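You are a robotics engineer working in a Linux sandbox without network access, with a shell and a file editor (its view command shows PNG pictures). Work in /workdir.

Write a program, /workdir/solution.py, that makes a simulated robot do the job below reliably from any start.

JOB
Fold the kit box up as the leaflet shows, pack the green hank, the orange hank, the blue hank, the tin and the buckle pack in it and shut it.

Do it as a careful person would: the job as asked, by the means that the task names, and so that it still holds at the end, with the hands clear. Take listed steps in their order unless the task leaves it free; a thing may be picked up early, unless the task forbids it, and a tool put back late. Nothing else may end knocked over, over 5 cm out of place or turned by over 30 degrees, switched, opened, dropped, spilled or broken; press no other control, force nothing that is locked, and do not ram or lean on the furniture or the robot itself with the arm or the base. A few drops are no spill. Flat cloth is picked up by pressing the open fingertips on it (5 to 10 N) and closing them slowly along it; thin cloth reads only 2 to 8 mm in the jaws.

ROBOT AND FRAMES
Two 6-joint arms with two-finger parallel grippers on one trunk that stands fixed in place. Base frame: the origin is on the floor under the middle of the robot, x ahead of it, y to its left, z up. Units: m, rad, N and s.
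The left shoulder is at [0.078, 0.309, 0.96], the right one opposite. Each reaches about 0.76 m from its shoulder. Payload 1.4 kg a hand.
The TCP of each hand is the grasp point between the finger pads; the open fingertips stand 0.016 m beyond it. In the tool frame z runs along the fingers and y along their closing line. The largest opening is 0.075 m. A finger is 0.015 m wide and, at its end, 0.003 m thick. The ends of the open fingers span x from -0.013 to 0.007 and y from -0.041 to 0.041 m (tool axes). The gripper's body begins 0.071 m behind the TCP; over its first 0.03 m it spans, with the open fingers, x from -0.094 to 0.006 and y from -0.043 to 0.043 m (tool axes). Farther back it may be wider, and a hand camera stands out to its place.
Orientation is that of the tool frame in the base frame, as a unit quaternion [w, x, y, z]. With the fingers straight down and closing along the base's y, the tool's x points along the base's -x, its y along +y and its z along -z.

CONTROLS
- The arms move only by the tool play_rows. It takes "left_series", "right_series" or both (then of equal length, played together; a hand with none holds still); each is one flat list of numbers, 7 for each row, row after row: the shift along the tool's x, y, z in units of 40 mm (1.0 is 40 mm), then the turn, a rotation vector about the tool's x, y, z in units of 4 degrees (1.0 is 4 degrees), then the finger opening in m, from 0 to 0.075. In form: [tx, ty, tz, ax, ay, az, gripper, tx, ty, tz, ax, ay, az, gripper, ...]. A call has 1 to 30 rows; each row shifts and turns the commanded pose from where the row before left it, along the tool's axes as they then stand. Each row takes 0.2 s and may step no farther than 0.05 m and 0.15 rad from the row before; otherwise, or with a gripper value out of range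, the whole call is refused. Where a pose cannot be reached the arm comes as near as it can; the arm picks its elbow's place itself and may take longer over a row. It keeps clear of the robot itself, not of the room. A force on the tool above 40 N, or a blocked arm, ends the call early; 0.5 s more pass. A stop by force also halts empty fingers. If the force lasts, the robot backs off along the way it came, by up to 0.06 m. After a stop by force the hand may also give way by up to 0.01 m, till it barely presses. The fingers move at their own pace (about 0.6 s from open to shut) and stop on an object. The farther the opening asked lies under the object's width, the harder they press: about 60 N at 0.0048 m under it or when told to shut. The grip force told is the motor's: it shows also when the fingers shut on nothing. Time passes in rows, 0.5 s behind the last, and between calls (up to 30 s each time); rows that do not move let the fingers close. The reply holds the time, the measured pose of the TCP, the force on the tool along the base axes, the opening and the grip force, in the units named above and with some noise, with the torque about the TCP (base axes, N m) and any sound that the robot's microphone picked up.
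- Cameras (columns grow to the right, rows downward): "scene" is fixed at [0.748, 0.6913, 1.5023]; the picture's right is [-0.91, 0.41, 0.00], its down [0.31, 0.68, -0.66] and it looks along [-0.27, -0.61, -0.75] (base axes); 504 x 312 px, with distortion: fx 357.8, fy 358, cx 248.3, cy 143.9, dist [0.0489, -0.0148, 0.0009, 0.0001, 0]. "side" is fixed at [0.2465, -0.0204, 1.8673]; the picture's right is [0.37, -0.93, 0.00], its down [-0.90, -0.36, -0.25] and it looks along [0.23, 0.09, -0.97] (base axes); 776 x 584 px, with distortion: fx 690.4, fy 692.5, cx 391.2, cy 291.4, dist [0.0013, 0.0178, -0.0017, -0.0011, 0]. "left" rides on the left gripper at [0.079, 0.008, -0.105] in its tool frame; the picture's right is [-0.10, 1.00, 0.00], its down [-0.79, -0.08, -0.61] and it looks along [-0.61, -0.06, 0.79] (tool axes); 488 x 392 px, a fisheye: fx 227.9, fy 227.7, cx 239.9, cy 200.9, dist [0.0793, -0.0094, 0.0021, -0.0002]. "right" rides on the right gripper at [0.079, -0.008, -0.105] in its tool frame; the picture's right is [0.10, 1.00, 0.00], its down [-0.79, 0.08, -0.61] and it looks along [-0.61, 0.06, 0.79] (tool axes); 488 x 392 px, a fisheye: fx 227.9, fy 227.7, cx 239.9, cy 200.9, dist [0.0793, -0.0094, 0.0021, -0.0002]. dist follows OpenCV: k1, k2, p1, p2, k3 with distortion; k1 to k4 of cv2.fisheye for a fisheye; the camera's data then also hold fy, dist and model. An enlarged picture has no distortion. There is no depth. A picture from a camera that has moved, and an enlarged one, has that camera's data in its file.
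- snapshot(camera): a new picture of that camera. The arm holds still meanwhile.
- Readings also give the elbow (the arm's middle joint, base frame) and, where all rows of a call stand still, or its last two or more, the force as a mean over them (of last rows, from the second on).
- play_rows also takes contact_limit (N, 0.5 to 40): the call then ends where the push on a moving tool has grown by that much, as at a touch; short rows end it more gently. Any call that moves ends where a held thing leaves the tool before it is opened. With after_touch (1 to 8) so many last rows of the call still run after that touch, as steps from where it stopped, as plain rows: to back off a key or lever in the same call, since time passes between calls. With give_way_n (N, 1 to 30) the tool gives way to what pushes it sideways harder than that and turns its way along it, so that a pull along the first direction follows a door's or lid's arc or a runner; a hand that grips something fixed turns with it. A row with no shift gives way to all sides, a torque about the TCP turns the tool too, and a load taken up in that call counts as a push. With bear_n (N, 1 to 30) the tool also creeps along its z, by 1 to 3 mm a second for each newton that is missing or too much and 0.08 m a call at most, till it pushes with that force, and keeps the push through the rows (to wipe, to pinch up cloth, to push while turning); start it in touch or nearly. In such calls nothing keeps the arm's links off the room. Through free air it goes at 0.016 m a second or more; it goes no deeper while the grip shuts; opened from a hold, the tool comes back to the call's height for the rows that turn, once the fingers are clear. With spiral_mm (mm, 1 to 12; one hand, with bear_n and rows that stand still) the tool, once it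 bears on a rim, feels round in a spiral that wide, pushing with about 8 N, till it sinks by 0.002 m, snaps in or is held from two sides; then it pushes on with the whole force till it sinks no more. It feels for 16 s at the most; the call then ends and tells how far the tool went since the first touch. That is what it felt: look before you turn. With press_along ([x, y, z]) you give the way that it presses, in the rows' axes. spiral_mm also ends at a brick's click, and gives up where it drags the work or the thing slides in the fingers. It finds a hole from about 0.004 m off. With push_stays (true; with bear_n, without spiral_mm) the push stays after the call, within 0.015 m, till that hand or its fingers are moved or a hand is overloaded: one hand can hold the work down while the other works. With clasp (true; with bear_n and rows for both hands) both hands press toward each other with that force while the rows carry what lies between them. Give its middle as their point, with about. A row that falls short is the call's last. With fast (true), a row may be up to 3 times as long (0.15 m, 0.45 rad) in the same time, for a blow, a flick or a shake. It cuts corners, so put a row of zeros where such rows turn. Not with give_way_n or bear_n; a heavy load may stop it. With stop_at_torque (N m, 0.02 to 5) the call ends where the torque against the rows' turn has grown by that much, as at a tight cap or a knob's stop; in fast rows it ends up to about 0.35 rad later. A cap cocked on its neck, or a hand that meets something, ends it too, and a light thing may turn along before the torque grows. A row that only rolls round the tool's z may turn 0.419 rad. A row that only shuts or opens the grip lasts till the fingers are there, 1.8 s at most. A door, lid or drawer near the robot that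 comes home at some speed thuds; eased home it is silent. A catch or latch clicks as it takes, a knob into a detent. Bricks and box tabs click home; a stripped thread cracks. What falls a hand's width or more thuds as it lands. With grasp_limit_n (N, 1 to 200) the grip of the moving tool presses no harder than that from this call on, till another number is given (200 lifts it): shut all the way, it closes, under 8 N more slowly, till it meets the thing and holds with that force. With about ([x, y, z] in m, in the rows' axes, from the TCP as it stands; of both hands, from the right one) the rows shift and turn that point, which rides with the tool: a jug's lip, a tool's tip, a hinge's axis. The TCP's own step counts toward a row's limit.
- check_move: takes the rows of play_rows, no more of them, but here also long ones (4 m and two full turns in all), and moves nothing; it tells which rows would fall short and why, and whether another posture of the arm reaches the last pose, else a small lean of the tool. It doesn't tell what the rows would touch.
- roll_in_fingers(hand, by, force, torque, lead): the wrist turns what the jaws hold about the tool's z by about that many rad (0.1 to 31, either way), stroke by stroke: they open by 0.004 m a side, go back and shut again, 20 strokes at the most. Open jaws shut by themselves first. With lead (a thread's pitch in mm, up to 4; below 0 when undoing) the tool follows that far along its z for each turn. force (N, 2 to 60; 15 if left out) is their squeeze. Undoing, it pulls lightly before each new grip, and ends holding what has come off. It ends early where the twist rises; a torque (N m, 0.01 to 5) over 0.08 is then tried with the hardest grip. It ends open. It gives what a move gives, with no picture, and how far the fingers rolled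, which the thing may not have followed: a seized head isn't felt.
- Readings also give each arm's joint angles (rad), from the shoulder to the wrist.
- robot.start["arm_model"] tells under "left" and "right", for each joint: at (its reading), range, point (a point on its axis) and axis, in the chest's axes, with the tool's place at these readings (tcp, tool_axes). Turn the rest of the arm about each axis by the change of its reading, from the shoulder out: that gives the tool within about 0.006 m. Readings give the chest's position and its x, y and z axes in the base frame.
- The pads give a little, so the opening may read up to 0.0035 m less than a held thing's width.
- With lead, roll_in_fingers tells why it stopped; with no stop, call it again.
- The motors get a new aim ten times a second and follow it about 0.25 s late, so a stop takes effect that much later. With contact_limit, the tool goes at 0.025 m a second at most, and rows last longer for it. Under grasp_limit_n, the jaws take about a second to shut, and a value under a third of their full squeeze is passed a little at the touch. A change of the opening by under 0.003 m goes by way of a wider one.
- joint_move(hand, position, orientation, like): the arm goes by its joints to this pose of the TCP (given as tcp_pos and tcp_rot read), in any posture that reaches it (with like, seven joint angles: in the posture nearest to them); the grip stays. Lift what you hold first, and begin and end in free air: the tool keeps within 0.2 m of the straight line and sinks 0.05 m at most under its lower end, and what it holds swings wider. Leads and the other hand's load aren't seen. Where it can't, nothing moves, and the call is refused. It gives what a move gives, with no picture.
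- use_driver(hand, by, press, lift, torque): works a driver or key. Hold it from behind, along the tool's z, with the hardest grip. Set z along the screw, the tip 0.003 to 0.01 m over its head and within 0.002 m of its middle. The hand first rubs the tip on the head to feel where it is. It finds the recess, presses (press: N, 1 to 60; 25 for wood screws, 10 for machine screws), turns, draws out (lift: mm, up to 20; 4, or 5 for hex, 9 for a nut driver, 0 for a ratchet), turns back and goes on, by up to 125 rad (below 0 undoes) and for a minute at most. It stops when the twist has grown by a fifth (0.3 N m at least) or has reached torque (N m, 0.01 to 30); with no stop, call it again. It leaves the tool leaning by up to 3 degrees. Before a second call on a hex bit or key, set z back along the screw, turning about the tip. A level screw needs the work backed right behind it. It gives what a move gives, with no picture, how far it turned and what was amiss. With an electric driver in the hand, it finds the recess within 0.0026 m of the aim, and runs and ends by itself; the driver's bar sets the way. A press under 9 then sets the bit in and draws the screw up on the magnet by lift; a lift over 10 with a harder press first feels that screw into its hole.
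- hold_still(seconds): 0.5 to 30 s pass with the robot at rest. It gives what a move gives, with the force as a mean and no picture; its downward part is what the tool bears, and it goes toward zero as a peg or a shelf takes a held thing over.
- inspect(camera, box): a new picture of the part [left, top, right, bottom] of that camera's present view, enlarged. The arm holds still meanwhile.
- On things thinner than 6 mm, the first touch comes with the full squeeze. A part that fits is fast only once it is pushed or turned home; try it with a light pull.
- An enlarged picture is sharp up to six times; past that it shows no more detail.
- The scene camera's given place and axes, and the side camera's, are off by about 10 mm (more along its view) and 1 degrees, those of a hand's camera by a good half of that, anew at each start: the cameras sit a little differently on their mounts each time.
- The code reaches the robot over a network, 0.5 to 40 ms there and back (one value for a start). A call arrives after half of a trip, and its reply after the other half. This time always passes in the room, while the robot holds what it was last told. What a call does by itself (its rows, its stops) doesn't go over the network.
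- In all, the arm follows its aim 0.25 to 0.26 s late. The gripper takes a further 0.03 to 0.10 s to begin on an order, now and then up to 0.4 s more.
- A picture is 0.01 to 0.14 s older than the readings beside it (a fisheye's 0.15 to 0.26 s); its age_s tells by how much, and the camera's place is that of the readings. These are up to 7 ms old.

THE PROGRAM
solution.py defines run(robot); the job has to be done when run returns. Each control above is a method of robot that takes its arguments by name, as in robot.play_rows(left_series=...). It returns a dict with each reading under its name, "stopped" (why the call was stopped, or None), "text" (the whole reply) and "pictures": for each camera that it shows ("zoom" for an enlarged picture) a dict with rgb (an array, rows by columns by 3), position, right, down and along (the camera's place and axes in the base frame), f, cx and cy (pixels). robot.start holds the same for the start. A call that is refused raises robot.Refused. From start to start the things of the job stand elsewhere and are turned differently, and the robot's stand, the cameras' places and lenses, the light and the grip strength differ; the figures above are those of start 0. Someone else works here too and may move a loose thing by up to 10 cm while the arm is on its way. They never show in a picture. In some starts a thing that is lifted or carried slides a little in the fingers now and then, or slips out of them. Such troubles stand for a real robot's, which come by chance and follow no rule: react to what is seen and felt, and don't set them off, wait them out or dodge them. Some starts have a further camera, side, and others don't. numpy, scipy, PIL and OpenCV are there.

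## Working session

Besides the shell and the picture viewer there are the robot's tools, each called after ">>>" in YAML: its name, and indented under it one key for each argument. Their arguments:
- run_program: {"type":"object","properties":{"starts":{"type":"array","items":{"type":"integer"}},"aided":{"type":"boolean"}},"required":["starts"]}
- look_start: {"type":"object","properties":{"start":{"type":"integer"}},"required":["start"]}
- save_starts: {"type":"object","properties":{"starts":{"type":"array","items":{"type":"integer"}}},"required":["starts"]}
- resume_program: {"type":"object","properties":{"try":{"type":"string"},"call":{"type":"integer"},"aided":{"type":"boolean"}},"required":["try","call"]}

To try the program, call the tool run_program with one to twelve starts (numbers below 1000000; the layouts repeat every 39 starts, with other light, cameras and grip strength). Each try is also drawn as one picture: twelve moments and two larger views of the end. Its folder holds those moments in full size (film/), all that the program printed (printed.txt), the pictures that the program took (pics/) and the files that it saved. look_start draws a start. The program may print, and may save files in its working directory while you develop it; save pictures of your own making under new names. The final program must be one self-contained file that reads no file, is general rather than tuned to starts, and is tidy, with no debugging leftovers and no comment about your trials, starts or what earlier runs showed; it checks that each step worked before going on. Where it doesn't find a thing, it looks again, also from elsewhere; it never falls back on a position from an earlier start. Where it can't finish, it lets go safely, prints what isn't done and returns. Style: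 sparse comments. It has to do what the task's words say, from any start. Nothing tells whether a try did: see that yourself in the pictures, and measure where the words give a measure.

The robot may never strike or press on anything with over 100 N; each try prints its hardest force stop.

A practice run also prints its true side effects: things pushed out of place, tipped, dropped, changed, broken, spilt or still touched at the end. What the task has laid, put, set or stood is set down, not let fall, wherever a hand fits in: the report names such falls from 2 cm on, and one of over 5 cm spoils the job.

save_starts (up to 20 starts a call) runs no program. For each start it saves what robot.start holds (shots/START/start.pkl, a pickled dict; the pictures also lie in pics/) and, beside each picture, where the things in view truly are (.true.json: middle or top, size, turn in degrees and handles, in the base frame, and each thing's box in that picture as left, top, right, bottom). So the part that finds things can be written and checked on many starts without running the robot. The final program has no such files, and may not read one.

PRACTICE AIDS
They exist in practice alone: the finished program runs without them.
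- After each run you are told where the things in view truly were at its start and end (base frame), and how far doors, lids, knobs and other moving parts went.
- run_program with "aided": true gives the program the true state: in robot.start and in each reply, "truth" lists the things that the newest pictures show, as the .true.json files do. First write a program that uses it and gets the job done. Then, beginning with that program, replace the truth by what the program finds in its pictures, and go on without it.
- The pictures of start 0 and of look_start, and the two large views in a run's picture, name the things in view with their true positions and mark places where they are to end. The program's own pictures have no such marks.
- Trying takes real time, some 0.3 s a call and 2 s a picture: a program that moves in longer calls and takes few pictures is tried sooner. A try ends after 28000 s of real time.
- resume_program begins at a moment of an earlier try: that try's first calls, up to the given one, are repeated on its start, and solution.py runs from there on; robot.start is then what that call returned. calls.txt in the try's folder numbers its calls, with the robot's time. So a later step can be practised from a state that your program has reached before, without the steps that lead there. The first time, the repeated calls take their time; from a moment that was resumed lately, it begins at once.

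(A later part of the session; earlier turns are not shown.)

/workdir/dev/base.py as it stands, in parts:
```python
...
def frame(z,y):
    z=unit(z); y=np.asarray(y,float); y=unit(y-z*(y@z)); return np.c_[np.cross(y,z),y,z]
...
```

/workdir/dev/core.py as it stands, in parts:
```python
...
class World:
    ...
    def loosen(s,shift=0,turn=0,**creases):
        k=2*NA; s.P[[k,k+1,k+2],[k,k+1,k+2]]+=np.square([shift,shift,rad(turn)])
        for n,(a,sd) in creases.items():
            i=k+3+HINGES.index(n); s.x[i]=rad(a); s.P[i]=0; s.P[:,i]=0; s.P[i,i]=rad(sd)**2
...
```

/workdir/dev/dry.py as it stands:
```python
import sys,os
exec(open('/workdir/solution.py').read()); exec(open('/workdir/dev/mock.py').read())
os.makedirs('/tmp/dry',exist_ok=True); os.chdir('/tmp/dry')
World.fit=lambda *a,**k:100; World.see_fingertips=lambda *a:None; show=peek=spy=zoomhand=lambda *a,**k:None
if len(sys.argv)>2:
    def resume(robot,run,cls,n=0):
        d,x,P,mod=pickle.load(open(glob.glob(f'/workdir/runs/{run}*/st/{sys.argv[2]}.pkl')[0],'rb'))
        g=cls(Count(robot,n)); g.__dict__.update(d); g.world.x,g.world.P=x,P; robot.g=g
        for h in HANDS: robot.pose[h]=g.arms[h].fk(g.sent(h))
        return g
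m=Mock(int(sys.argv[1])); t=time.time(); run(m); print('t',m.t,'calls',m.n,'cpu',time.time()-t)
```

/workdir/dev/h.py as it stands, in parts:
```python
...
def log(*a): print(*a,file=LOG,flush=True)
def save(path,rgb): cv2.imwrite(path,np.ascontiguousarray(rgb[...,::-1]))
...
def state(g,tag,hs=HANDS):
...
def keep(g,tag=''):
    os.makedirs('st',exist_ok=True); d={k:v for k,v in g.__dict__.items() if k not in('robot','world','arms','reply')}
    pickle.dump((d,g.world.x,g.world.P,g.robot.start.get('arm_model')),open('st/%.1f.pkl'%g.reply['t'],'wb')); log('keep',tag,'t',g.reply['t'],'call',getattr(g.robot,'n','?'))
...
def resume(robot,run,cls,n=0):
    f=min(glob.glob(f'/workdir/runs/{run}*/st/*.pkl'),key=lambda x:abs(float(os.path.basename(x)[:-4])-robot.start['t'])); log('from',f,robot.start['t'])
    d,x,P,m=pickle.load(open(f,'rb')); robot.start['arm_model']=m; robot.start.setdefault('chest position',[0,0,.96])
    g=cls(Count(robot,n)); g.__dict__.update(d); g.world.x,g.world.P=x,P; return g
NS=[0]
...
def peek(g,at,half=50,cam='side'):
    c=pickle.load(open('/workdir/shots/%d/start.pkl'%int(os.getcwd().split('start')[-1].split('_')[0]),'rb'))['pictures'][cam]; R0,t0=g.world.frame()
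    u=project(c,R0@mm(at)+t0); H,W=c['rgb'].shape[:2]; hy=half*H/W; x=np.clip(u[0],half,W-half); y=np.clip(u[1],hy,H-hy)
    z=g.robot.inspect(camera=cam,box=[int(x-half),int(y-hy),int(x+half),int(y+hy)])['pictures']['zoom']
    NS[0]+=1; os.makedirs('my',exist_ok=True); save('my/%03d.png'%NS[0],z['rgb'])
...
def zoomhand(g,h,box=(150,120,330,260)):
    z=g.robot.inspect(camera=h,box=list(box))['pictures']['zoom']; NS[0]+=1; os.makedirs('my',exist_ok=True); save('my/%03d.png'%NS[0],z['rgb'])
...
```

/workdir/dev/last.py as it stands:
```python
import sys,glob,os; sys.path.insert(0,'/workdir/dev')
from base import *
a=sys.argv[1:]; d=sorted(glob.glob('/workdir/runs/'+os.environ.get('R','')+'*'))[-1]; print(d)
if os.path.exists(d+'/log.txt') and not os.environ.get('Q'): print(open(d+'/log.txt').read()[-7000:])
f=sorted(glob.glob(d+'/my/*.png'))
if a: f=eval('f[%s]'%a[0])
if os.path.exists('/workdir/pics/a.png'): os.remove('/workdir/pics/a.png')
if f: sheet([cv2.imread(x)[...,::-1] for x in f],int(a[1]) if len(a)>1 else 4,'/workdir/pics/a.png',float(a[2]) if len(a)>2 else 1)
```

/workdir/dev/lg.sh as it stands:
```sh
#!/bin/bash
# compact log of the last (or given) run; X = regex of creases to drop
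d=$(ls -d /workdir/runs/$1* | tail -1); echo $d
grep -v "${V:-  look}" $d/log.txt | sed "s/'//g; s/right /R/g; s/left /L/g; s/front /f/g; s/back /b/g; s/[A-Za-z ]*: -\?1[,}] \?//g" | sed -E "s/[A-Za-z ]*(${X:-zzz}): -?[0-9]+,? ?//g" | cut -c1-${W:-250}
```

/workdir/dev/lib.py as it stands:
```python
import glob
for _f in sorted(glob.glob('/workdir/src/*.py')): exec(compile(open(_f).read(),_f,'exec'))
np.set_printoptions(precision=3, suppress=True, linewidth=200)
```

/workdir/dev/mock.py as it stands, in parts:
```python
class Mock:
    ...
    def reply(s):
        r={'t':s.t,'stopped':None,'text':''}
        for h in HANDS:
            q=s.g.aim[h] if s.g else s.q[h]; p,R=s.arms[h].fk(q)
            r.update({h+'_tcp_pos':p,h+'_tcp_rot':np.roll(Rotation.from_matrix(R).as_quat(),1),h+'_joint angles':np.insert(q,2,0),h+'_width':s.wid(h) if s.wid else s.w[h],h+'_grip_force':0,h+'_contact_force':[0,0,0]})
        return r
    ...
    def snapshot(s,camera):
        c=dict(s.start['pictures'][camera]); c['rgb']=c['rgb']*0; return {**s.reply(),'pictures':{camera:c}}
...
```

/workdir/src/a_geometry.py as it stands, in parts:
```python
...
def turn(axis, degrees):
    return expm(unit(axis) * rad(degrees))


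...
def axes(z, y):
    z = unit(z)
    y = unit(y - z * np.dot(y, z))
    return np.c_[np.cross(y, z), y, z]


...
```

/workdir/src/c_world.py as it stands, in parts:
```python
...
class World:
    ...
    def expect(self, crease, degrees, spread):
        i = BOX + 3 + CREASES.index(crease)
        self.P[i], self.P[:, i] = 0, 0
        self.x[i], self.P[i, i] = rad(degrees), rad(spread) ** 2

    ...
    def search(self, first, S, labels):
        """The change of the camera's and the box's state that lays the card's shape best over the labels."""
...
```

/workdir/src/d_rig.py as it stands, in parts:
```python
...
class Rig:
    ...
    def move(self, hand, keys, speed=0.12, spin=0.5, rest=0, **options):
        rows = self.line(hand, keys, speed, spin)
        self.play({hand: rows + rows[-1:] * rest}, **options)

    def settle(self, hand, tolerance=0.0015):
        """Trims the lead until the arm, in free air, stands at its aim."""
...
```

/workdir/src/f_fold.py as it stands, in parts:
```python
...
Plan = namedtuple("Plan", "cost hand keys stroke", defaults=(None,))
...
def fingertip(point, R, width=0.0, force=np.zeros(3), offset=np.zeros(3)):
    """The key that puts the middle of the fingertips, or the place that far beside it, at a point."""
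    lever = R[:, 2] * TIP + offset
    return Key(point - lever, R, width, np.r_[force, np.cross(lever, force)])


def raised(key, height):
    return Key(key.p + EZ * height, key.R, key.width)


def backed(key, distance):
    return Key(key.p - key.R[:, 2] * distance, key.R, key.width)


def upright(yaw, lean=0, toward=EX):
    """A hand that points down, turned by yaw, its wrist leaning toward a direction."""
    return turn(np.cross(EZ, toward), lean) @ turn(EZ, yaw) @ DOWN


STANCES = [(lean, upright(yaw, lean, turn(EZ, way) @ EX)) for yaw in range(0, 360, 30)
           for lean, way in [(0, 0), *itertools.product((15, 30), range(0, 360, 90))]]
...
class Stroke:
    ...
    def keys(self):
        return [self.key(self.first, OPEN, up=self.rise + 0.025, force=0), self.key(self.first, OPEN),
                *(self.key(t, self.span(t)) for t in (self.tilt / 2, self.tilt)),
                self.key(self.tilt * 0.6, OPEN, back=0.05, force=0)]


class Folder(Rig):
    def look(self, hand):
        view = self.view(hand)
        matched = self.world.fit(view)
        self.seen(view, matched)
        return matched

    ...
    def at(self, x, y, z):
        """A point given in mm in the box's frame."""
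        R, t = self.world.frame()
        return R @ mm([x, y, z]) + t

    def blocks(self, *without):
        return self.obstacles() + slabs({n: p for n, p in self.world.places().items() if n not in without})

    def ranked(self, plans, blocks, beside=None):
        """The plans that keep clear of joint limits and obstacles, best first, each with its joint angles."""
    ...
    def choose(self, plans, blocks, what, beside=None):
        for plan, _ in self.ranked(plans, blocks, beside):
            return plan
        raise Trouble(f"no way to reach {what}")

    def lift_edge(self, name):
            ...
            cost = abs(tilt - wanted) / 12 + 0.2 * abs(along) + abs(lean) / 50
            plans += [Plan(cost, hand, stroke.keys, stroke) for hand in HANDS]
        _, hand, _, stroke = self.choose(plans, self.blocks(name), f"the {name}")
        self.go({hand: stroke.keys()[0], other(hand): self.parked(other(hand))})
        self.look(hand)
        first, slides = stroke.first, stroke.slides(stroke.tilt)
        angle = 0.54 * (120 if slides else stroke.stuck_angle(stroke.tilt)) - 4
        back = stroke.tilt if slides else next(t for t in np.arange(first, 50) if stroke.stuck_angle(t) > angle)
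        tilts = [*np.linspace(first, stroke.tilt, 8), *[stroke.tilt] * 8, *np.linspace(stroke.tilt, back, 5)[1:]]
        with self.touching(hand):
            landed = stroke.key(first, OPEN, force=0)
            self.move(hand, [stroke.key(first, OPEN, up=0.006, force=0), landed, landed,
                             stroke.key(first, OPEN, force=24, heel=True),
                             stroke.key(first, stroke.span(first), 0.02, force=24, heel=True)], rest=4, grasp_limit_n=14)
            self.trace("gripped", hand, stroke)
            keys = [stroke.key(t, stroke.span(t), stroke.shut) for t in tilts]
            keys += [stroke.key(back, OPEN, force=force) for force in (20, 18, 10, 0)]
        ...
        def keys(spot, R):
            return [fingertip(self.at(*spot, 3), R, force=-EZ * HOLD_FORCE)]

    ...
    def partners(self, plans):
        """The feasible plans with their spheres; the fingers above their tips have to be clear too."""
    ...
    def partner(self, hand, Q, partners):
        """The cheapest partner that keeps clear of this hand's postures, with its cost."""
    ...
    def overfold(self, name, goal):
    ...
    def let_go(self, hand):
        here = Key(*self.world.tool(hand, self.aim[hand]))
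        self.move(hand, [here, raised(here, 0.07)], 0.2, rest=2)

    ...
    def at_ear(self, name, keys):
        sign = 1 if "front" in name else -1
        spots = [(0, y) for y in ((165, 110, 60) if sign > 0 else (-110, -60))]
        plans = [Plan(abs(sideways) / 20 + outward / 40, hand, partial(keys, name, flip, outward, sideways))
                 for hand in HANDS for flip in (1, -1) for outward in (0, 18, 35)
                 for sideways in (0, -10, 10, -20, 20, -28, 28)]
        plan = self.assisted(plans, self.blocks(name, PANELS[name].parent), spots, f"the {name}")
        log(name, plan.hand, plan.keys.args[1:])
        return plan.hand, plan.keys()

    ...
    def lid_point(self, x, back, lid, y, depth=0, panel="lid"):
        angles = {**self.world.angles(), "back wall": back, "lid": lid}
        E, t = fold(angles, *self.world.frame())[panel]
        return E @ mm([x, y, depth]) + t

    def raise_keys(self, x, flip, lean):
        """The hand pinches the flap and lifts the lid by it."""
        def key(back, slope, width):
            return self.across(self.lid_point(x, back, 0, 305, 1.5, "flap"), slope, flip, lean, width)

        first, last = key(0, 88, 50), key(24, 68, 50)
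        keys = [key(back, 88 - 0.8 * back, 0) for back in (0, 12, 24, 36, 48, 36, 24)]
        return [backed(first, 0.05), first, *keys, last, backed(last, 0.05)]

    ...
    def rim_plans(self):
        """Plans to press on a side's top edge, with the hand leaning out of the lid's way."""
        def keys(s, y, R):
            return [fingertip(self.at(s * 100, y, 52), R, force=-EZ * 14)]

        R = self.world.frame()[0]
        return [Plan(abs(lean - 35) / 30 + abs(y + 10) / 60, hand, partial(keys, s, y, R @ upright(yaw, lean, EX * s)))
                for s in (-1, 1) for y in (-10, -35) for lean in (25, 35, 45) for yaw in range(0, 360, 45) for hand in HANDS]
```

```bash
cd /workdir; V=zzz X='ear|side|fwall|top|inner wall' W=260 dev/lg.sh
```

```text
/workdir/runs/054_start10
from /workdir/runs/052_start10/st/530.8.pkl 530.8
  look 1 L0.98 {flap: 87,Rwing: 96} [413.863 -56.702   2.08 ]
  stroke Lwing flip -1 lean 0 tilt 34 along 0 pin 23.0 shut 17.3
539 gripped L tip -115 228 -2 | miss 7 -1 4 | F -1 -1 20 | w 65.6 g 11 {lid flap: 96,Rlid wing: 96,} [(0.426, -0.064, 1.0, 0)]
  look 2 L0.93 {flap: 87,Lwing: 8,Rwing: 96} [412.093 -57.022   2.25 ]
546 after L tip -108 227 83 | miss 0 1 -0 | F 1 0 -1 | w 74.5 g 0 {Llid wing: 6, lid flap: 96,Rlid wing: 96,} [(0.426, -0.064, 1.0, 0)]
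keep  t 546.0 call 285
  look 3 R0.85 {flap: 97,Lwing: 7,Rwing: 96} [412.284 -56.408   2.21 ]
  look 4 L1.08 {flap: 97,Lwing: 6,Rwing: 96} [414.072 -56.749   2.224]
overfold Lwing L0.2 1
557 rising L tip -89 242 44 | miss -41 7 -8 | F 0 -1 -1 | w 0.0 g 0 R tip 10 162 -2 | miss 8 -2 5 | F -4 -3 20 | w 0.1 g 24 {Llid wing: 13,Rlid wing: 96,lid flap: 96,} [(0.425, -0.064, -1.0, 0)]
561 over L tip -34 254 20 | miss -25 -5 7 | F -4 0 0 | w 0.0 g 0 R tip 11 162 -1 | miss 8 -1 4 | F -2 -3 19 | w 0.1 g 24 {lid flap: 96, Llid wing: 13,Rlid wing: 96,} [(0.425, -0.064, -1.0, 0)]
  look 5 L0.96 {flap: 97,Lwing: 13,Rwing: 96} [414.23  -56.519   0.62 ]
564 after L tip -131 248 83 | miss 1 -3 0 | F 0 -0 -2 | w 0.0 g 0 {Llid wing: 13, Rlid wing: 96,lid flap: 96,} [(0.425, -0.064, -1.0, 0)]
  look 6 L0.98 {flap: 97,Lwing: 12,Rwing: 96} [414.116 -56.357   0.503]
  look 7 R1.52 {flap: 97,Lwing: 12,Rwing: 96} [413.958 -56.086   0.455]
569 done L tip -78 385 217 | miss 1 2 -2 | F 1 -1 -1 | w 0.0 g 0 R tip -83 -275 217 | miss 1 1 -2 | F 3 1 1 | w 0.1 g 24 {lid flap: 96,Llid wing: 13,Rlid wing: 96,} [(0.425, -0.064, -1.0, 0)]
keep  t 569.4 call 297
```

```bash
cd /workdir; python3 - <<'E'
s=open('src/f_fold.py').read()
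s=s.replace("tilts = [*np.linspace(first, stroke.tilt, 8), *[stroke.tilt] * 8,","tilts = [*np.linspace(first, stroke.tilt, 5), *[stroke.tilt] * 9,")
open('src/f_fold.py','w').write(s)
E
cat > solution.py <<'E'
exec(open('/workdir/dev/h.py').read())
def run(robot):
    g=resume(robot,'054',Dev,297)
    try:
        g.lift_edge('left wing')
        g.overfold('left wing',158)
        for h in HANDS:
            if g.push[h].any(): g.let_go(h)
        plans=[Plan(abs(lean)/30+abs(x)/60,hand,partial(g.raise_keys,x,flip,lean)) for hand in HANDS for flip in (1,-1) for lean in (0,-15,15) for x in (0,40)]
        holds=g.partners(g.rim_plans()); log(len(holds))
        pushes=[Plan(lean/25+abs(x)/60,hand,partial(g.shut_keys,x,R)) for hand in HANDS for lean,R in STANCES for x in (0,-40,40)]
        best=[]
        for p,Q in itertools.islice(g.ranked(pushes,g.blocks('lid','flap','back wall','left wing','right wing')),30):
            c,hold=g.partner(p.hand,Q[:,:-2],holds)
            if hold: best.append((p.cost+c,len(best),p,hold))
        c,_,push,hold=min(best); log(c,push.hand,push.keys.args,hold.keys.args)
        k=hold.keys()[0]; o=hold.hand; h=push.hand
        p=g.choose([p for p in plans if p.hand==h],g.blocks('lid','flap'),'flap'); log(p.keys.args)
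        g.go({o:raised(k,.06),h:p.keys()[0]}); g.look(o); g.look(h); k=hold.keys()[0]
        g.move(o,[raised(k,.01)],rest=1); g.settle(o); zoomhand(g,o,(170,170,330,290))
        g.move(o,[raised(k,0),k],rest=2); state(g,'hold'); keep(g,'hold')
        K=p.keys()
        g.move(h,K[1:3],.1,rest=4,grasp_limit_n=20); state(g,'pinch')
        g.move(h,K[3:7],.1,rest=3); state(g,'up')
        g.move(h,K[7:-1]+K[-2:],.12,rest=2); state(g,'free'); g.world.expect('back wall',22,10); g.look(h); keep(g,'free')
        K=push.keys(); g.go({h:K[0]}); g.move(h,K[1:3],.12); state(g,'behind')
        for i in (3,5,7,9): g.move(h,K[i:i+2],.12); state(g,'push')
        keep(g,'135'); peek(g,(0,0,60),110)
    except Trouble as e: log(e)
E
python3 dev/dry.py 10 569.4 | grep -v look | cut -c1-200
```

```text
  stroke left wing flip -1 lean 20 tilt 41 along 0 pin 23.7 shut 17.6
6 gripped L tip -107 227 3 | miss -0 0 -0 | F 0 0 0 | w 20.0 g 0 
12 after L tip -110 227 83 | miss -0 0 -0 | F 0 0 0 | w 75.0 g 0 
overfold left wing left 0.0 0
19 rising L tip -124 227 24 | miss -0 -0 -0 | F 0 0 0 | w 0.0 g 0 R tip 20 160 3 | miss 0 -0 0 | F 0 0 0 | w 0.0 g 0 
23 over L tip -72 227 16 | miss 0 -0 0 | F 0 0 0 | w 0.0 g 0 R tip 20 160 3 | miss 0 -0 0 | F 0 0 0 | w 0.0 g 0 
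26 after L tip -123 227 67 | miss 0 -0 -0 | F 0 0 0 | w 0.0 g 0 
22
0.6 left (0, array([[-0.5  , -0.866, -0.   ],
       [-0.837,  0.483, -0.259],
       [ 0.224, -0.129, -0.966]])) (-1, -10, array([[ 0.008, -0.819,  0.574],
       [-1.   , -0.007,  0.005],
       [-0.   , -0.574, -0.819]]))
(0, 1, -15)
33 hold L tip -13 284 67 | miss 0 0 0 | F 0 0 0 | w 50.0 g 0 R tip -100 -10 52 | miss -0 0 -0 | F 0 0 0 | w 0.0 g 0 
keep hold t 33.300000000000004 call 317
35 pinch L tip -0 285 19 | miss -0 0 -0 | F 0 0 0 | w 0.0 g 0 R tip -100 -10 52 | miss -0 0 -0 | F 0 0 0 | w 0.0 g 0 
38 up L tip -0 205 165 | miss 0 -0 -0 | F 0 0 0 | w 0.0 g 0 R tip -100 -10 52 | miss -0 0 -0 | F 0 0 0 | w 0.0 g 0 
41 free L tip -13 243 145 | miss 0 -0 0 | F 0 0 0 | w 50.0 g 0 R tip -100 -10 52 | miss -0 0 -0 | F 0 0 0 | w 0.0 g 0 
keep free t 40.60000000000001 call 321
44 behind L tip -0 277 53 | miss -0 -0 -0 | F 0 0 0 | w 0.0 g 0 R tip -100 -10 52 | miss -0 0 -0 | F 0 0 0 | w 0.0 g 0 
46 push L tip -0 190 155 | miss -0 -0 -0 | F 0 0 0 | w 0.0 g 0 R tip -100 -10 52 | miss -0 0 -0 | F 0 0 0 | w 0.0 g 0 
48 push L tip -0 87 184 | miss -0 0 -0 | F 0 0 0 | w 0.0 g 0 R tip -100 -10 52 | miss -0 0 -0 | F 0 0 0 | w 0.0 g 0 
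49 push L tip -0 21 170 | miss 0 0 -0 | F 0 0 0 | w 0.0 g 0 R tip -100 -10 52 | miss -0 0 -0 | F 0 0 0 | w 0.0 g 0 
50 push L tip -0 -29 125 | miss -0 -0 0 | F 0 0 0 | w 0.0 g 0 R tip -100 -10 52 | miss -0 0 -0 | F 0 0 0 | w 0.0 g 0 
keep 135 t 50.400000000000006 call 327
t 50.400000000000006 calls 22 cpu 6.444525241851807
```

```bash
cd /workdir; sed -i 's/self.at(s \* 100, y, 52), R, force=-EZ \* 14/self.at(s * 94, y, 52), R, force=-EZ * 14/; s/abs(lean - 35) \/ 30 + abs(y + 10)/abs(lean - 45) \/ 20 + abs(y + 10)/' src/f_fold.py; python3 dev/dry.py 10 569.4 | grep -A6 '^0\.[0-9]' | cut -c1-200
```

```text
(no output)
```

>>> resume_program:
  try: "054_start10"
  call: 297
  aided: true

```text
start 10: the simulator could not run this start; take another
```

```bash
cd /workdir; X='ear|side|fwall|top|inner wall' W=260 dev/lg.sh;  Q=1 python3 dev/last.py '-4:' 2 .8
```

```text
/workdir/runs/055_start10
from /workdir/runs/054_start10/st/569.4.pkl 569.6
  stroke Lwing flip -1 lean 20 tilt 41 along 0 pin 23.7 shut 17.6
576 gripped L tip -119 233 -1 | miss 11 -6 4 | F -1 -2 24 | w 65.4 g 11 {Llid wing: 13, lid flap: 96,Rlid wing: 96,} [(0.425, -0.064, -1.0, 0)]
582 after L tip -111 226 85 | miss 1 0 -2 | F 1 1 -2 | w 75.0 g 0 {Llid wing: 23, lid flap: 96,Rlid wing: 96,} [(0.426, -0.064, -1.0, 0)]
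overfold Lwing L0.0 0
592 rising L tip -132 231 27 | miss 5 -4 -1 | F -10 1 1 | w 0.1 g 0 R tip 9 159 -1 | miss 9 2 4 | F -2 -2 19 | w 0.1 g 24 {Llid wing: 61,Rlid wing: 96,lid flap: 96,} [(0.426, -0.065, -1.0, 0)]
596 over L tip -74 231 10 | miss 6 -4 7 | F -5 -2 4 | w 0.8 g 0 R tip 8 159 -1 | miss 9 2 4 | F 1 1 20 | w 0.1 g 24 {Llid wing: 163,lid flap: 96, Rlid wing: 96,} [(0.426, -0.065, -1.0, 0)]
598 after L tip -125 227 72 | miss 1 -1 -2 | F 1 -1 -2 | w 0.7 g 0 {Llid wing: 91,Rlid wing: 96,lid flap: 96,} [(0.426, -0.065, -1.0, 0)]
22
1.1 L(0, array([[-0.5  , -0.866, -0.   ],
       [-0.837,  0.483, -0.259],
       [ 0.224, -0.129, -0.966]])) (-1, -10, array([[-0.008, -0.819,  0.574],
       [-1.   ,  0.006, -0.005],
       [-0.   , -0.574, -0.819]]))
(0, 1, -15)
612 hold L tip -17 282 66 | miss 5 2 1 | F -1 0 1 | w 50.6 g 0 R tip -100 -8 49 | miss 6 -2 3 | F -1 0 16 | w 0.1 g 24 {lid flap: 96,Llid wing: 91,} [(0.426, -0.065, -1.0, 0)]
keep hold t 612.3 call 320
618 pinch L tip -6 289 16 | miss 6 -4 2 | F -3 1 1 | w 2.6 g 23 R tip -99 -8 48 | miss 5 -2 4 | F -0 0 16 | w 0.1 g 24 {lid flap: 93,Llid wing: 91, Rlid wing: 96,} [(0.426, -0.065, -2.0, 0)]
620 up L tip -5 201 157 | miss 5 4 7 | F -6 6 -4 | w 2.6 g 22 R tip -99 -9 48 | miss 5 -1 4 | F -0 1 14 | w 0.1 g 24 {lid flap: 70,lid: 48,Llid wing: 91,} [(0.426, -0.065, -2.0, 0)]
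623 free L tip -14 242 145 | miss 1 1 0 | F -1 0 -2 | w 49.8 g 0 R tip -99 -9 48 | miss 5 -1 4 | F -0 0 15 | w 0.1 g 23 {lid flap: 81,lid: 17, Llid wing: 91} [(0.426, -0.066, -2.0, 0)]
keep free t 622.9 call 324
627 behind L tip 0 284 22 | miss -0 4 -3 | F 4 2 -1 | w 0.2 g 6 R tip -99 -9 48 | miss 5 -1 4 | F 0 1 14 | w 0.1 g 24 {lid flap: 82,lid: 17,Rlid wing: 96, Llid wing: 91,} [(0.426, -0.066, -2.0, 0)]
629 push L tip -4 183 155 | miss 4 6 0 | F -2 1 -5 | w 0.2 g 7 R tip -100 -9 46 | miss 6 -1 6 | F -0 1 14 | w 0.1 g 23 {lid flap: 82,lid: 62,Rlid wing: 96,} [(0.426, -0.066, -2.0, 3)]
631 push L tip -2 75 186 | miss 2 11 -2 | F -10 6 -3 | w 0.2 g 7 R tip -100 -9 46 | miss 6 -1 6 | F 0 2 13 | w 0.1 g 23 {Rlid wing: 96} [(0.426, -0.066, -2.0, 3)]
632 push L tip -1 12 166 | miss 1 9 4 | F -9 7 -2 | w 0.2 g 7 R tip -100 -9 46 | miss 6 -1 6 | F 0 0 14 | w 0.1 g 24 {} [(0.426, -0.066, -2.0, 3)]
633 push L tip -6 -29 116 | miss 6 -0 9 | F -8 8 -0 | w 0.2 g 6 R tip -100 -9 46 | miss 6 -1 6 | F 0 1 13 | w 0.1 g 24 {} [(0.426, -0.066, -2.0, 3)]
keep 135 t 633.4 call 330
/workdir/runs/055_start10
```

```bash
cd /workdir; ls runs/055_start10 runs/055_start10/my runs/055_start10/st; tail -3 runs/055_start10/calls.txt; tail -5 runs/055_start10/printed.txt | cut -c1-300
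```

```text
runs/055_start10:
log.txt
my
pics
printed.txt
solution.py
st

runs/055_start10/my:
001.pkl
001.png
002.pkl
002.png
003.pkl
003.png
004.pkl
004.png
005.pkl
005.png
006.pkl
006.png
007.pkl
007.png
008.png
009.pkl
009.png
010.png

runs/055_start10/st:
612.3.pkl
622.9.pkl
633.4.pkltail: cannot open 'runs/055_start10/calls.txt' for reading: No such file or directory
```

View /workdir/pics/a.png

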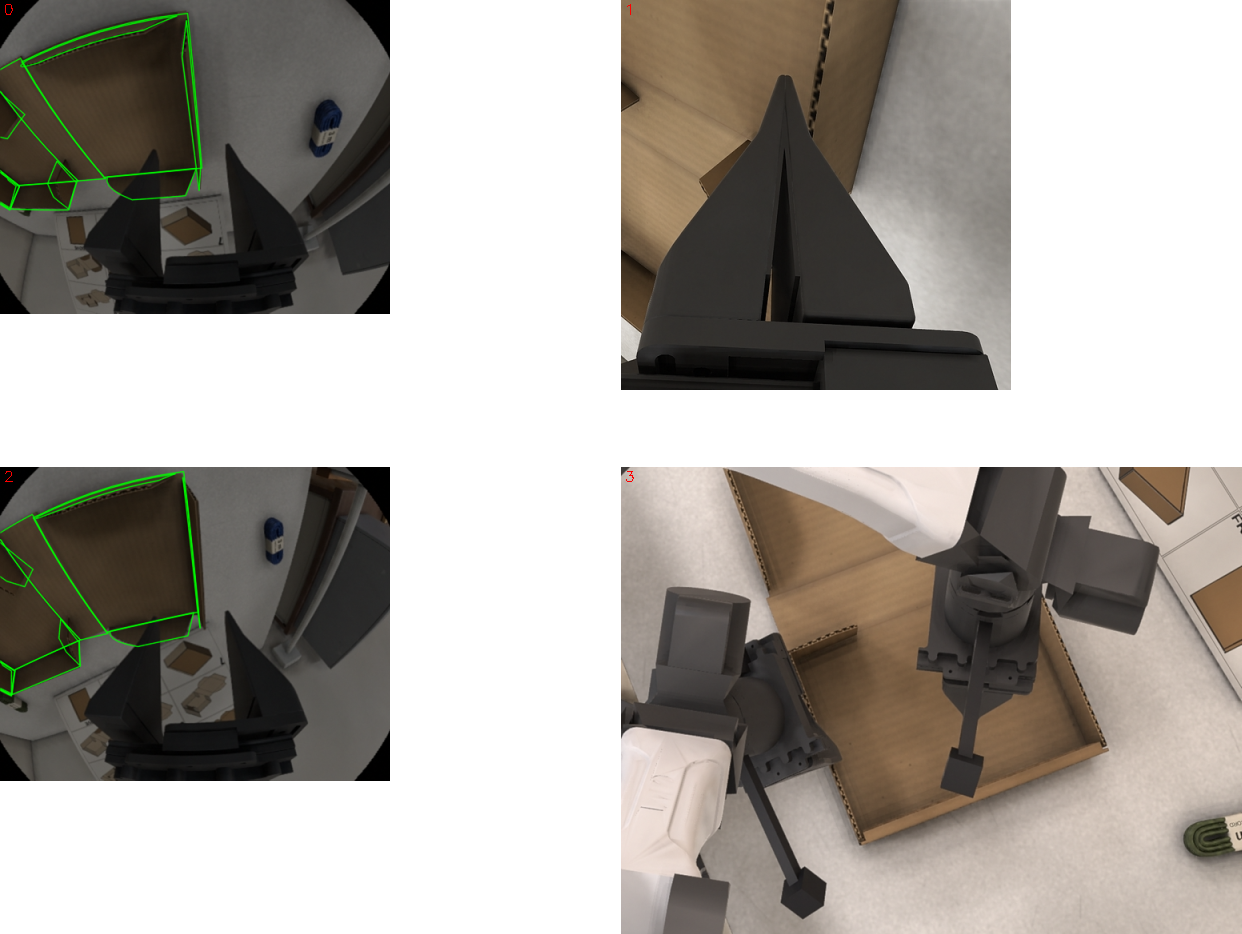

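```bash
cd /workdir; python3 - <<'E'
s=open('src/f_fold.py').read()
i=s.index('    def raise_keys')
s=s[:i]+'''    def raise_keys(self, s, flip, lean):
        """The hand pinches a wing and draws the lid up by it, keeping it taut."""
        R, wing = self.world.frame()[0], "left wing" if s < 0 else "right wing"

        def key(back, width, pull=0.0):
            tool = R @ turn(EX, lean + back / 2) @ axes(-EZ, flip * EX)
            return fingertip(self.lid_point(s * 113, back, 0, 228, 1.5, wing), tool, width,
                             R @ turn(EX, back) @ [0, pull, pull / 2])

        first, last = key(0, 0.045), key(28, 0.04)
        keys = [key(back, 0.0, pull) for back, pull in ((0, 0), (12, 5), (26, 5), (40, 5), (55, 4), (40, 0), (28, 0))]
        return [backed(first, 0.05), first, *keys, last, backed(last, 0.05)]

    def shut_keys(self, x, R):
        """The shut fingers push the lid over from behind."""
        angles, B = self.world.angles(), self.world.frame()[0]
        start = angles["back wall"] + angles["lid"]

        def key(total, gap=0.0, force=0.0):
            back = min(total - angles["lid"], 90)
            edge = self.lid_point(x, back, total - back, 288)
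            beside = edge + R[:, 2] * min(0.045, edge[2] - TABLE - 0.02) + B[:, 1] * (0.015 + gap)
            over = self.lid_point(x, back, total - back, np.interp(total, (110, 165), (240, 255)), -4)
            share = np.clip((total - 80) / 30, 0, 1)
            return fingertip(beside * (1 - share) + over * share, R, 0.0, B @ turn(EX, total) @ EZ * force)

        first = key(start, 0.015)
        return [raised(first, 0.06), first, *(key(total, 0, 3) for total in (start, *range(45, 181, 15)))]

    def rim_plans(self):
        """Plans to press on a side's top edge, with the hand leaning out of the lid's way."""
        def keys(s, y, R):
            return [fingertip(self.at(s * 94, y, 52), R, force=self.world.frame()[0] @ [-4 * s, 0, -17])]

        R = self.world.frame()[0]
        return [Plan(abs(lean - 45) / 20 + abs(y) / 60, hand, partial(keys, s, y, R @ upright(yaw, lean, EX * s)))
                for s in (-1, 1) for y in (0, -30) for lean in (25, 35, 45) for yaw in range(0, 360, 45) for hand in HANDS]
'''
open('src/f_fold.py','w').write(s)
s=open('dev/h.py').read()
s+='''def full(g,tag,cam='side'):
    r=g.robot.snapshot(camera=cam); NS[0]+=1; os.makedirs('my',exist_ok=True); save('my/%03d.png'%NS[0],r['pictures'][cam]['rgb'])
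    if 'truth' in r: g.reply['truth']=r['truth']
    state(g,tag)
'''
open('dev/h.py','w').write(s)
s=open('dev/dry.py').read()
s=s.replace("show=peek=","full=lambda g,t,*a:state(g,t); show=peek=")
open('dev/dry.py','w').write(s)
E
cat > solution.py <<'E'
exec(open('/workdir/dev/h.py').read())
def run(robot):
    g=resume(robot,'054',Dev,297)
    try:
        g.lift_edge('left wing')
        g.overfold('left wing',158)
        for h in HANDS:
            if g.push[h].any(): g.let_go(h)
        keep(g,'wings')
        holds=g.partners(g.rim_plans()); log(len(holds))
        pushes=[Plan(lean/25+abs(x+45)/60,hand,partial(g.shut_keys,x,R)) for hand in HANDS for lean,R in STANCES for x in (0,-45)]
        best=[]
        for p,Q in itertools.islice(g.ranked(pushes,g.blocks('lid','flap','back wall','left wing','right wing')),30):
            c,hold=g.partner(p.hand,Q[:,:-2],holds)
            if hold: best.append((p.cost+c,len(best),p,hold))
        c,_,push,hold=min(best); log(c,push.hand,push.keys.args,hold.keys.args)
        k=hold.keys()[0]; o=hold.hand; h=push.hand
        plans=[Plan(abs(lean)/30,h,partial(g.raise_keys,hold.keys.args[0],flip,lean)) for flip in (1,-1) for lean in (0,-15,15)]
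        p=g.choose(plans,g.blocks('lid','left wing','right wing'),'flap'); log(p.keys.args)
        g.go({o:raised(k,.06),h:p.keys()[0]}); g.look(o); g.look(h); k=hold.keys()[0]
        g.move(o,[raised(k,.01),raised(k,0),k],rest=2); state(g,'hold'); keep(g,'hold')
        K=p.keys()
        g.move(h,K[1:3],.1,rest=4,grasp_limit_n=20); state(g,'pinch')
        g.move(h,K[3:7],.1,rest=3); full(g,'up')
        g.move(h,K[7:-1]+K[-2:],.12,rest=2); full(g,'free'); g.world.expect('back wall',26,10); g.world.expect('lid',2,6); g.look(h); keep(g,'free')
        K=push.keys(); g.go({h:K[0]}); g.move(h,K[1:3],.12); state(g,'behind')
        for i in (3,5,7,9): g.move(h,K[i:i+2],.12); full(g,'push','scene'); keep(g)
    except Trouble as e: log(e)
E
python3 dev/dry.py 10 569.4 | grep -v look | cut -c1-200 | tail -22
```

```text
1.102871028271468 left (-45, array([[-0.5  , -0.866,  0.   ],
       [-0.866,  0.5  ,  0.   ],
       [ 0.   ,  0.   , -1.   ]])) (-1, 0, array([[ 0.008, -0.819,  0.574],
       [-1.   , -0.007,  0.005],
       [-0.   , -0.574, -0.819]]))
(-1, 1, -15)
34 hold L tip -99 241 66 | miss 0 0 -0 | F 0 0 0 | w 45.0 g 0 R tip -94 -0 52 | miss -0 -0 0 | F 0 0 0 | w 0.0 g 0 
keep hold t 33.6 call 316
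36 pinch L tip -99 228 17 | miss -0 -0 -0 | F 0 0 0 | w 0.0 g 0 R tip -94 -0 52 | miss -0 -0 0 | F 0 0 0 | w 0.0 g 0 
38 up L tip -99 153 131 | miss -0 -0 0 | F 0 0 0 | w 0.0 g 0 R tip -94 -0 52 | miss -0 -0 0 | F 0 0 0 | w 0.0 g 0 
41 free L tip -99 204 134 | miss -0 0 -0 | F 0 0 0 | w 40.0 g 0 R tip -94 -0 52 | miss -0 -0 0 | F 0 0 0 | w 0.0 g 0 
keep free t 40.900000000000006 call 320
46 behind L tip -45 280 50 | miss 0 0 0 | F 0 0 0 | w 0.0 g 0 R tip -94 -0 52 | miss -0 -0 0 | F 0 0 0 | w 0.0 g 0 
47 push L tip -45 203 134 | miss -0 -0 -0 | F 0 0 0 | w 0.0 g 0 R tip -94 -0 52 | miss -0 -0 0 | F 0 0 0 | w 0.0 g 0 
keep  t 47.400000000000006 call 323
49 push L tip -45 96 162 | miss 0 -0 -0 | F 0 0 0 | w 0.0 g 0 R tip -94 -0 52 | miss -0 -0 0 | F 0 0 0 | w 0.0 g 0 
keep  t 49.10000000000001 call 324
50 push L tip -45 32 151 | miss 0 -0 0 | F 0 0 0 | w 0.0 g 0 R tip -94 -0 52 | miss -0 -0 0 | F 0 0 0 | w 0.0 g 0 
keep  t 50.20000000000001 call 325
52 push L tip -45 -17 117 | miss -0 0 -0 | F 0 0 0 | w 0.0 g 0 R tip -94 -0 52 | miss -0 -0 0 | F 0 0 0 | w 0.0 g 0 
keep  t 51.50000000000001 call 326
t 51.50000000000001 calls 21 cpu 5.30068564414978
```

>>> resume_program:
  try: "054_start10"
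  call: 297
  aided: true

```text
start 10: the program ran to its end; ended at 632 s after 35 calls; force stops 0; side effects: kit left side is still touched; picture: runs/056_start10/film.png
truly, at the start (base frame, m): kit box middle [0.41, -0.068, 0.741], turned 4.0 degrees; green hank middle [0.61, -0.254, 0.75], turned 169.0 degrees; kit box inside top [0.41, -0.066, 0.743], turned 4.0 degrees; orange hank middle [0.394, -0.451, 0.75], turned 175.0 degrees; blue hank middle [0.473, 0.386, 0.75], turned 14.0 degrees; tin middle [0.353, -0.39, 0.749], turned 160.0 degrees; buckle pack middle [0.289, 0.377, 0.749], turned -29.0 degrees; cord end fuser plug middle [0.28, 0.553, 0.83], turned 180.0 degrees; kit box left front ear middle [0.29, -0.185, 0.741], turned to -0.0 degrees (shut 90.0, open 0.0); kit box inner wall middle [0.422, -0.235, 0.741], turned to -0.0 degrees (shut 90.0, open 0.0); kit box wall top middle [0.42, -0.206, 0.741], turned to -0.0 degrees (shut 90.0, open 0.0); top right parts cabinet drawer middle [0.495, 0.665, 0.904], slid to 0.0 (shut 0.0, open 0.125); kit box front wall middle [0.418, -0.176, 0.741], turned to -0.0 degrees (shut 90.0, open 0.0); middle right parts cabinet drawer middle [0.495, 0.665, 0.84], slid to 0.0 (shut 0.0, open 0.125); kit box left side middle [0.282, -0.078, 0.741], turned to 0.0 degrees (shut 90.0, open 0.0); cord end fuser cord middle [0.279, 0.641, 0.76]
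truly, at the end (base frame, m): kit box middle [0.427, -0.063, 0.741], turned -1.0 degrees; green hank middle [0.61, -0.254, 0.75], turned 169.0 degrees; kit box inside top [0.427, -0.061, 0.743], turned -1.0 degrees; orange hank middle [0.394, -0.451, 0.75], turned 175.0 degrees; blue hank middle [0.473, 0.386, 0.75], turned 14.0 degrees; tin middle [0.353, -0.39, 0.749], turned 160.0 degrees; buckle pack middle [0.289, 0.377, 0.749], turned -29.0 degrees; kit box left side middle [0.326, -0.061, 0.768], turned to 91.2 degrees (shut 90.0, open 0.0); kit box left front ear middle [0.354, -0.14, 0.767], turned to 89.6 degrees (shut 90.0, open 0.0); kit box left back ear middle [0.356, 0.018, 0.767], turned to 88.0 degrees (shut 90.0, open 0.0); kit box wall top middle [0.425, -0.141, 0.795], turned to 83.0 degrees (shut 90.0, open 0.0); kit box inner wall middle [0.425, -0.137, 0.769], turned to 96.1 degrees (shut 90.0, open 0.0); kit box front wall middle [0.425, -0.144, 0.768], turned to 89.5 degrees (shut 90.0, open 0.0); kit box back wall middle [0.428, 0.046, 0.741], turned to 0.1 degrees (shut 90.0, open 0.0); kit box right side middle [0.529, -0.064, 0.768], turned to 88.8 degrees (shut 90.0, open 0.0); kit box right back ear middle [0.502, 0.023, 0.769], turned to 73.3 degrees (shut 90.0, open 0.0)
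truly, parts that move: kit box left front ear turns from 90 (shut) to 0 (open) degrees: -0 at the start, -0.4 to 171.1 on the way, 89.6 at the end; kit box inner wall turns from 90 (shut) to 0 (open) degrees: -0 at the start, -0.1 to 124.3 on the way, 96.1 at the end; kit box wall top turns from 90 (shut) to 0 (open) degrees: -0 at the start, -0.4 to 87.8 on the way, 83 at the end; top right parts cabinet drawer slides from 0 (shut) to 125 (open) mm: 0 at the start, 0 to 0 on the way, 0 at the end; kit box front wall turns from 90 (shut) to 0 (open) degrees: -0 at the start, -1.8 to 90.6 on the way, 89.5 at the end; middle right parts cabinet drawer slides from 0 (shut) to 125 (open) mm: 0 at the start, 0 to 0 on the way, 0 at the end; kit box left side turns from 90 (shut) to 0 (open) degrees: 0 at the start, 0 to 91.5 on the way, 91.2 at the end; kit box lid flap turns from 90 (shut) to 0 (open) degrees: 0 at the start, 0 to 172 on the way, 96.7 at the end
```

```bash
cd /workdir; X='side|fwall|top|inner wall|fear' W=280 dev/lg.sh | tail -22;  Q=1 python3 dev/last.py '-4:' 2 1
```

```text
35
0.0 L(-45, array([[-0.866, -0.5  ,  0.   ],
       [-0.5  ,  0.866,  0.   ],
       [ 0.   ,  0.   , -1.   ]])) (-1, 0, array([[-0.009, -0.707,  0.707],
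       [-1.   ,  0.006, -0.006],
       [-0.   , -0.707, -0.707]]))
(-1, 1, -15)
610 hold L tip -103 242 64 | miss 4 -1 1 | F 0 1 1 | w 44.4 g 0 R tip -98 1 50 | miss 4 -1 2 | F -1 -0 19 | w 0.1 g 23 {Llid wing: 89,Lbear: 88, lid flap: 96,} [(0.426, -0.065, -2.0, 0)]
keep hold t 610.1 call 316
615 pinch L tip -102 229 14 | miss 5 -1 3 | F -1 0 1 | w 2.4 g 23 R tip -98 1 49 | miss 4 -1 3 | F -2 1 18 | w 0.1 g 24 {Llid wing: 90,Lbear: 88, lid flap: 96,} [(0.426, -0.064, -1.0, 0)]
618 up L tip -96 166 124 | miss -1 -14 7 | F -1 7 -8 | w 2.4 g 23 R tip -94 -4 58 | miss -0 4 -6 | F -3 -1 20 | w 0.1 g 24 {Llid wing: 90,Lbear: 88, lid: 38, lid flap: 96,} [(0.428, -0.065, -2.0, 7)]
621 free L tip -98 203 135 | miss 0 2 -1 | F -1 -1 -2 | w 40.4 g 0 R tip -96 2 48 | miss 2 -2 4 | F 0 0 14 | w 0.1 g 24 {Lbear: 88, Llid wing: 89,lid flap: 96} [(0.427, -0.062, -1.0, 0)]
keep free t 620.8 call 322
626 behind L tip -43 300 23 | miss -2 1 -3 | F 1 1 0 | w 0.1 g 22 R tip -96 1 48 | miss 1 -2 4 | F -1 1 14 | w 0.1 g 24 {lid flap: 96,Lbear: 88, lid: 9, Llid wing: 89,} [(0.427, -0.062, -1.0, 0)]
627 push L tip -42 193 136 | miss -3 14 -5 | F -5 2 -1 | w 0.1 g 21 R tip -96 1 48 | miss 1 -2 4 | F -1 2 15 | w 0.1 g 24 {Lbear: 88, Llid wing: 89,lid flap: 97,lid: 11} [(0.427, -0.063, -1.0, 0)]
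keep  t 627.4 call 326
629 push L tip -44 81 163 | miss -1 20 -1 | F -1 1 -0 | w 0.1 g 22 R tip -95 1 48 | miss 1 -2 4 | F -1 1 15 | w 0.1 g 24 {Lbear: 88,Rbear: 73, Llid wing: 89} [(0.427, -0.063, -1.0, 0)]
keep  t 629.2 call 328
630 push L tip -46 16 148 | miss 1 16 3 | F -8 9 -3 | w 0.1 g 21 R tip -95 1 48 | miss 1 -2 4 | F -0 1 15 | w 0.1 g 24 {Lbear: 88,Rbear: 73,} [(0.427, -0.063, -1.0, 0)]
keep  t 630.4 call 330
632 push L tip -48 -23 109 | miss 3 7 8 | F -10 10 -2 | w 0.1 g 21 R tip -95 1 48 | miss 1 -2 4 | F 0 1 15 | w 0.1 g 24 {Lbear: 88,Rbear: 73} [(0.427, -0.063, -1.0, 0)]
keep  t 631.7 call 332
/workdir/runs/056_start10
```

```bash
cd /workdir
ls runs/056_start10/st; grep keep runs/056_start10/log.txt
python3 - <<'E'
s=open('src/f_fold.py').read()
s=s.replace("((165, 110, 60) if sign > 0 else (-110, -60))","((165, 110, 60) if sign > 0 else (-110, -60, -35))")
open('src/f_fold.py','w').write(s)
s=open('solution.py').read()
i=s.index("        g.lift_edge('left wing')"); j=s.index("        holds=g.partners")
s=s[:i]+'''        for n in ('right back ear','left back ear'):
            g.world.expect(n,75,5)
            hand,K=g.at_ear(n,g.sweep_keys)
            K=[raised(K[2],.055)]+K[2:]; g.go({hand:K[0]})
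            g.move(hand,K[1:-4],.1,rest=22,grasp_limit_n=15); full(g,'ear')
            g.move(hand,K[-4:],.12,rest=2); full(g,'rest'); g.world.expect(n,95,5)
        for h in HANDS:
            if g.push[h].any(): g.let_go(h)
        g.world.loosen(.004,1); keep(g,'ears')
'''+s[j:]
s=s.replace("resume(robot,'054',Dev,297)","resume(robot,'056',Dev,CALL)")
import re
n=re.search(r'keep wings t ([\d.]+) call (\d+)',open('runs/056_start10/log.txt').read())
s=s.replace('CALL',n.group(2)); open('solution.py','w').write(s); print(n.groups())
E
python3 dev/dry.py 10 $(ls runs/056_start10/st | head -1 | sed 's/.pkl//') | grep -v look | cut -c1-200 | head -12
```

```text
600.7.pkl
610.1.pkl
620.8.pkl
627.4.pkl
629.2.pkl
630.4.pkl
631.7.pkl
keep wings t 600.7 call 312
keep hold t 610.1 call 316
keep free t 620.8 call 322
keep  t 627.4 call 326
keep  t 629.2 call 328
keep  t 630.4 call 330
keep  t 631.7 call 332
('600.7', '312')
right back ear left (1, 0, -20)
13 ear L tip 99 36 22 | miss 0 0 0 | F 0 0 0 | w 0.0 g 0 R tip 0 -110 3 | miss 0 -0 -0 | F 0 0 0 | w 0.0 g 0 
15 rest L tip 90 96 86 | miss -0 -0 -0 | F 0 0 0 | w 44.0 g 0 R tip 0 -110 3 | miss 0 -0 -0 | F 0 0 0 | w 0.0 g 0 
left back ear left (-1, 0, 0)
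25 ear L tip -99 36 22 | miss -0 -0 0 | F 0 0 0 | w 0.0 g 0 R tip 0 -110 3 | miss 0 -0 -0 | F 0 0 0 | w 0.0 g 0 
27 rest L tip -91 96 78 | miss -0 0 -0 | F 0 0 0 | w 44.0 g 0 R tip 0 -110 3 | miss 0 -0 -0 | F 0 0 0 | w 0.0 g 0 
keep ears t 28.800000000000004 call 325
35
0.0 left (-45, array([[-0.866, -0.5  ,  0.   ],
       [-0.5  ,  0.866,  0.   ],
       [ 0.   ,  0.   , -1.   ]])) (-1, 0, array([[-0.009, -0.707,  0.707],
       [-1.   ,  0.006, -0.006],
```

```bash
cd /workdir; sed -i 's/else (-110, -60, -35))/else (-40,))/' src/f_fold.py; python3 dev/dry.py 10 600.7 | grep -v look | cut -c1-200 | head -7
```

```text
no way to reach the right back ear with both hands
t 0 calls 0 cpu 0.4623417854309082
```

>>> resume_program:
  try: "056_start10"
  call: 312
  aided: true

```text
start 10: the program ran to its end; ended at 601 s after 0 calls; force stops 0; side effects: none; picture: runs/057_start10/film.png
truly, at the start (base frame, m): kit box middle [0.41, -0.068, 0.741], turned 4.0 degrees; green hank middle [0.61, -0.254, 0.75], turned 169.0 degrees; kit box inside top [0.41, -0.066, 0.743], turned 4.0 degrees; orange hank middle [0.394, -0.451, 0.75], turned 175.0 degrees; blue hank middle [0.473, 0.386, 0.75], turned 14.0 degrees; tin middle [0.353, -0.39, 0.749], turned 160.0 degrees; buckle pack middle [0.289, 0.377, 0.749], turned -29.0 degrees; cord end fuser plug middle [0.28, 0.553, 0.83], turned 180.0 degrees; kit box left front ear middle [0.29, -0.185, 0.741], turned to -0.0 degrees (shut 90.0, open 0.0); kit box inner wall middle [0.422, -0.235, 0.741], turned to -0.0 degrees (shut 90.0, open 0.0); kit box wall top middle [0.42, -0.206, 0.741], turned to -0.0 degrees (shut 90.0, open 0.0); top right parts cabinet drawer middle [0.495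, 0.665, 0.904], slid to 0.0 (shut 0.0, open 0.125); kit box front wall middle [0.418, -0.176, 0.741], turned to -0.0 degrees (shut 90.0, open 0.0); middle right parts cabinet drawer middle [0.495, 0.665, 0.84], slid to 0.0 (shut 0.0, open 0.125); kit box left side middle [0.282, -0.078, 0.741], turned to 0.0 degrees (shut 90.0, open 0.0); cord end fuser cord middle [0.279, 0.641, 0.76]
truly, at the end (base frame, m): kit box middle [0.426, -0.065, 0.742], turned -2.0 degrees; green hank middle [0.61, -0.254, 0.75], turned 169.0 degrees; kit box inside top [0.426, -0.063, 0.743], turned -2.0 degrees; orange hank middle [0.394, -0.451, 0.75], turned 175.0 degrees; blue hank middle [0.473, 0.386, 0.75], turned 14.0 degrees; tin middle [0.353, -0.39, 0.749], turned 160.0 degrees; buckle pack middle [0.289, 0.377, 0.749], turned -29.0 degrees; kit box left lid wing middle [0.335, 0.153, 0.762], turned to 89.2 degrees (shut 90.0, open 0.0); kit box back wall middle [0.429, 0.044, 0.742], turned to -0.1 degrees (shut 90.0, open 0.0); kit box right back ear middle [0.502, 0.021, 0.767], turned to 71.4 degrees (shut 90.0, open 0.0); kit box lid middle [0.432, 0.147, 0.741], turned to 0.1 degrees (shut 90.0, open 0.0); kit box right lid wing middle [0.527, 0.147, 0.762], turned to 95.7 degrees (shut 90.0, open 0.0); kit box left back ear middle [0.356, 0.017, 0.769], turned to 88.0 degrees (shut 90.0, open 0.0); kit box lid flap middle [0.434, 0.22, 0.764], turned to 96.4 degrees (shut 90.0, open 0.0); kit box right side middle [0.527, -0.067, 0.768], turned to 91.4 degrees (shut 90.0, open 0.0); kit box left side middle [0.324, -0.062, 0.768], turned to 89.1 degrees (shut 90.0, open 0.0)
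truly, parts that move: kit box left front ear turns from 90 (shut) to 0 (open) degrees: -0 at the start, -0 to -0 on the way, -0 at the end; kit box inner wall turns from 90 (shut) to 0 (open) degrees: -0 at the start, -0 to 91.9 on the way, 91.9 at the end; kit box wall top turns from 90 (shut) to 0 (open) degrees: -0 at the start, -0 to 87.3 on the way, 87.3 at the end; top right parts cabinet drawer slides from 0 (shut) to 125 (open) mm: 0 at the start, 0 to 0 on the way, 0 at the end; kit box front wall turns from 90 (shut) to 0 (open) degrees: -0 at the start, -0 to 89.5 on the way, 89.5 at the end; middle right parts cabinet drawer slides from 0 (shut) to 125 (open) mm: 0 at the start, 0 to 0 on the way, 0 at the end; kit box left side turns from 90 (shut) to 0 (open) degrees: 0 at the start, 0 to 89.1 on the way, 89.1 at the end; kit box lid flap turns from 90 (shut) to 0 (open) degrees: 96.5 at the start, 96.4 to 96.5 on the way, 96.4 at the end
```

```bash
cd /workdir; sed -i 's/else (-40,))/else (-110, -60))/' src/f_fold.py; X='side|fwall|top|inner wall|fear' W=280 dev/lg.sh | tail -32;  Q=1 python3 dev/last.py '-4:' 2 1
```

```text
/workdir/runs/057_start10
from /workdir/runs/056_start10/st/600.7.pkl 600.7
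no way to reach the Rbear with both hands
/workdir/runs/057_start10
```

```bash
cd /workdir; sed -i 's/else (-110, -60))/else (250, -50, 235))/' src/f_fold.py; python3 dev/dry.py 10 600.7 | grep -v look | cut -c1-200 | head -7
```

```text
no way to reach the right back ear with both hands
t 0 calls 0 cpu 0.7922699451446533
```

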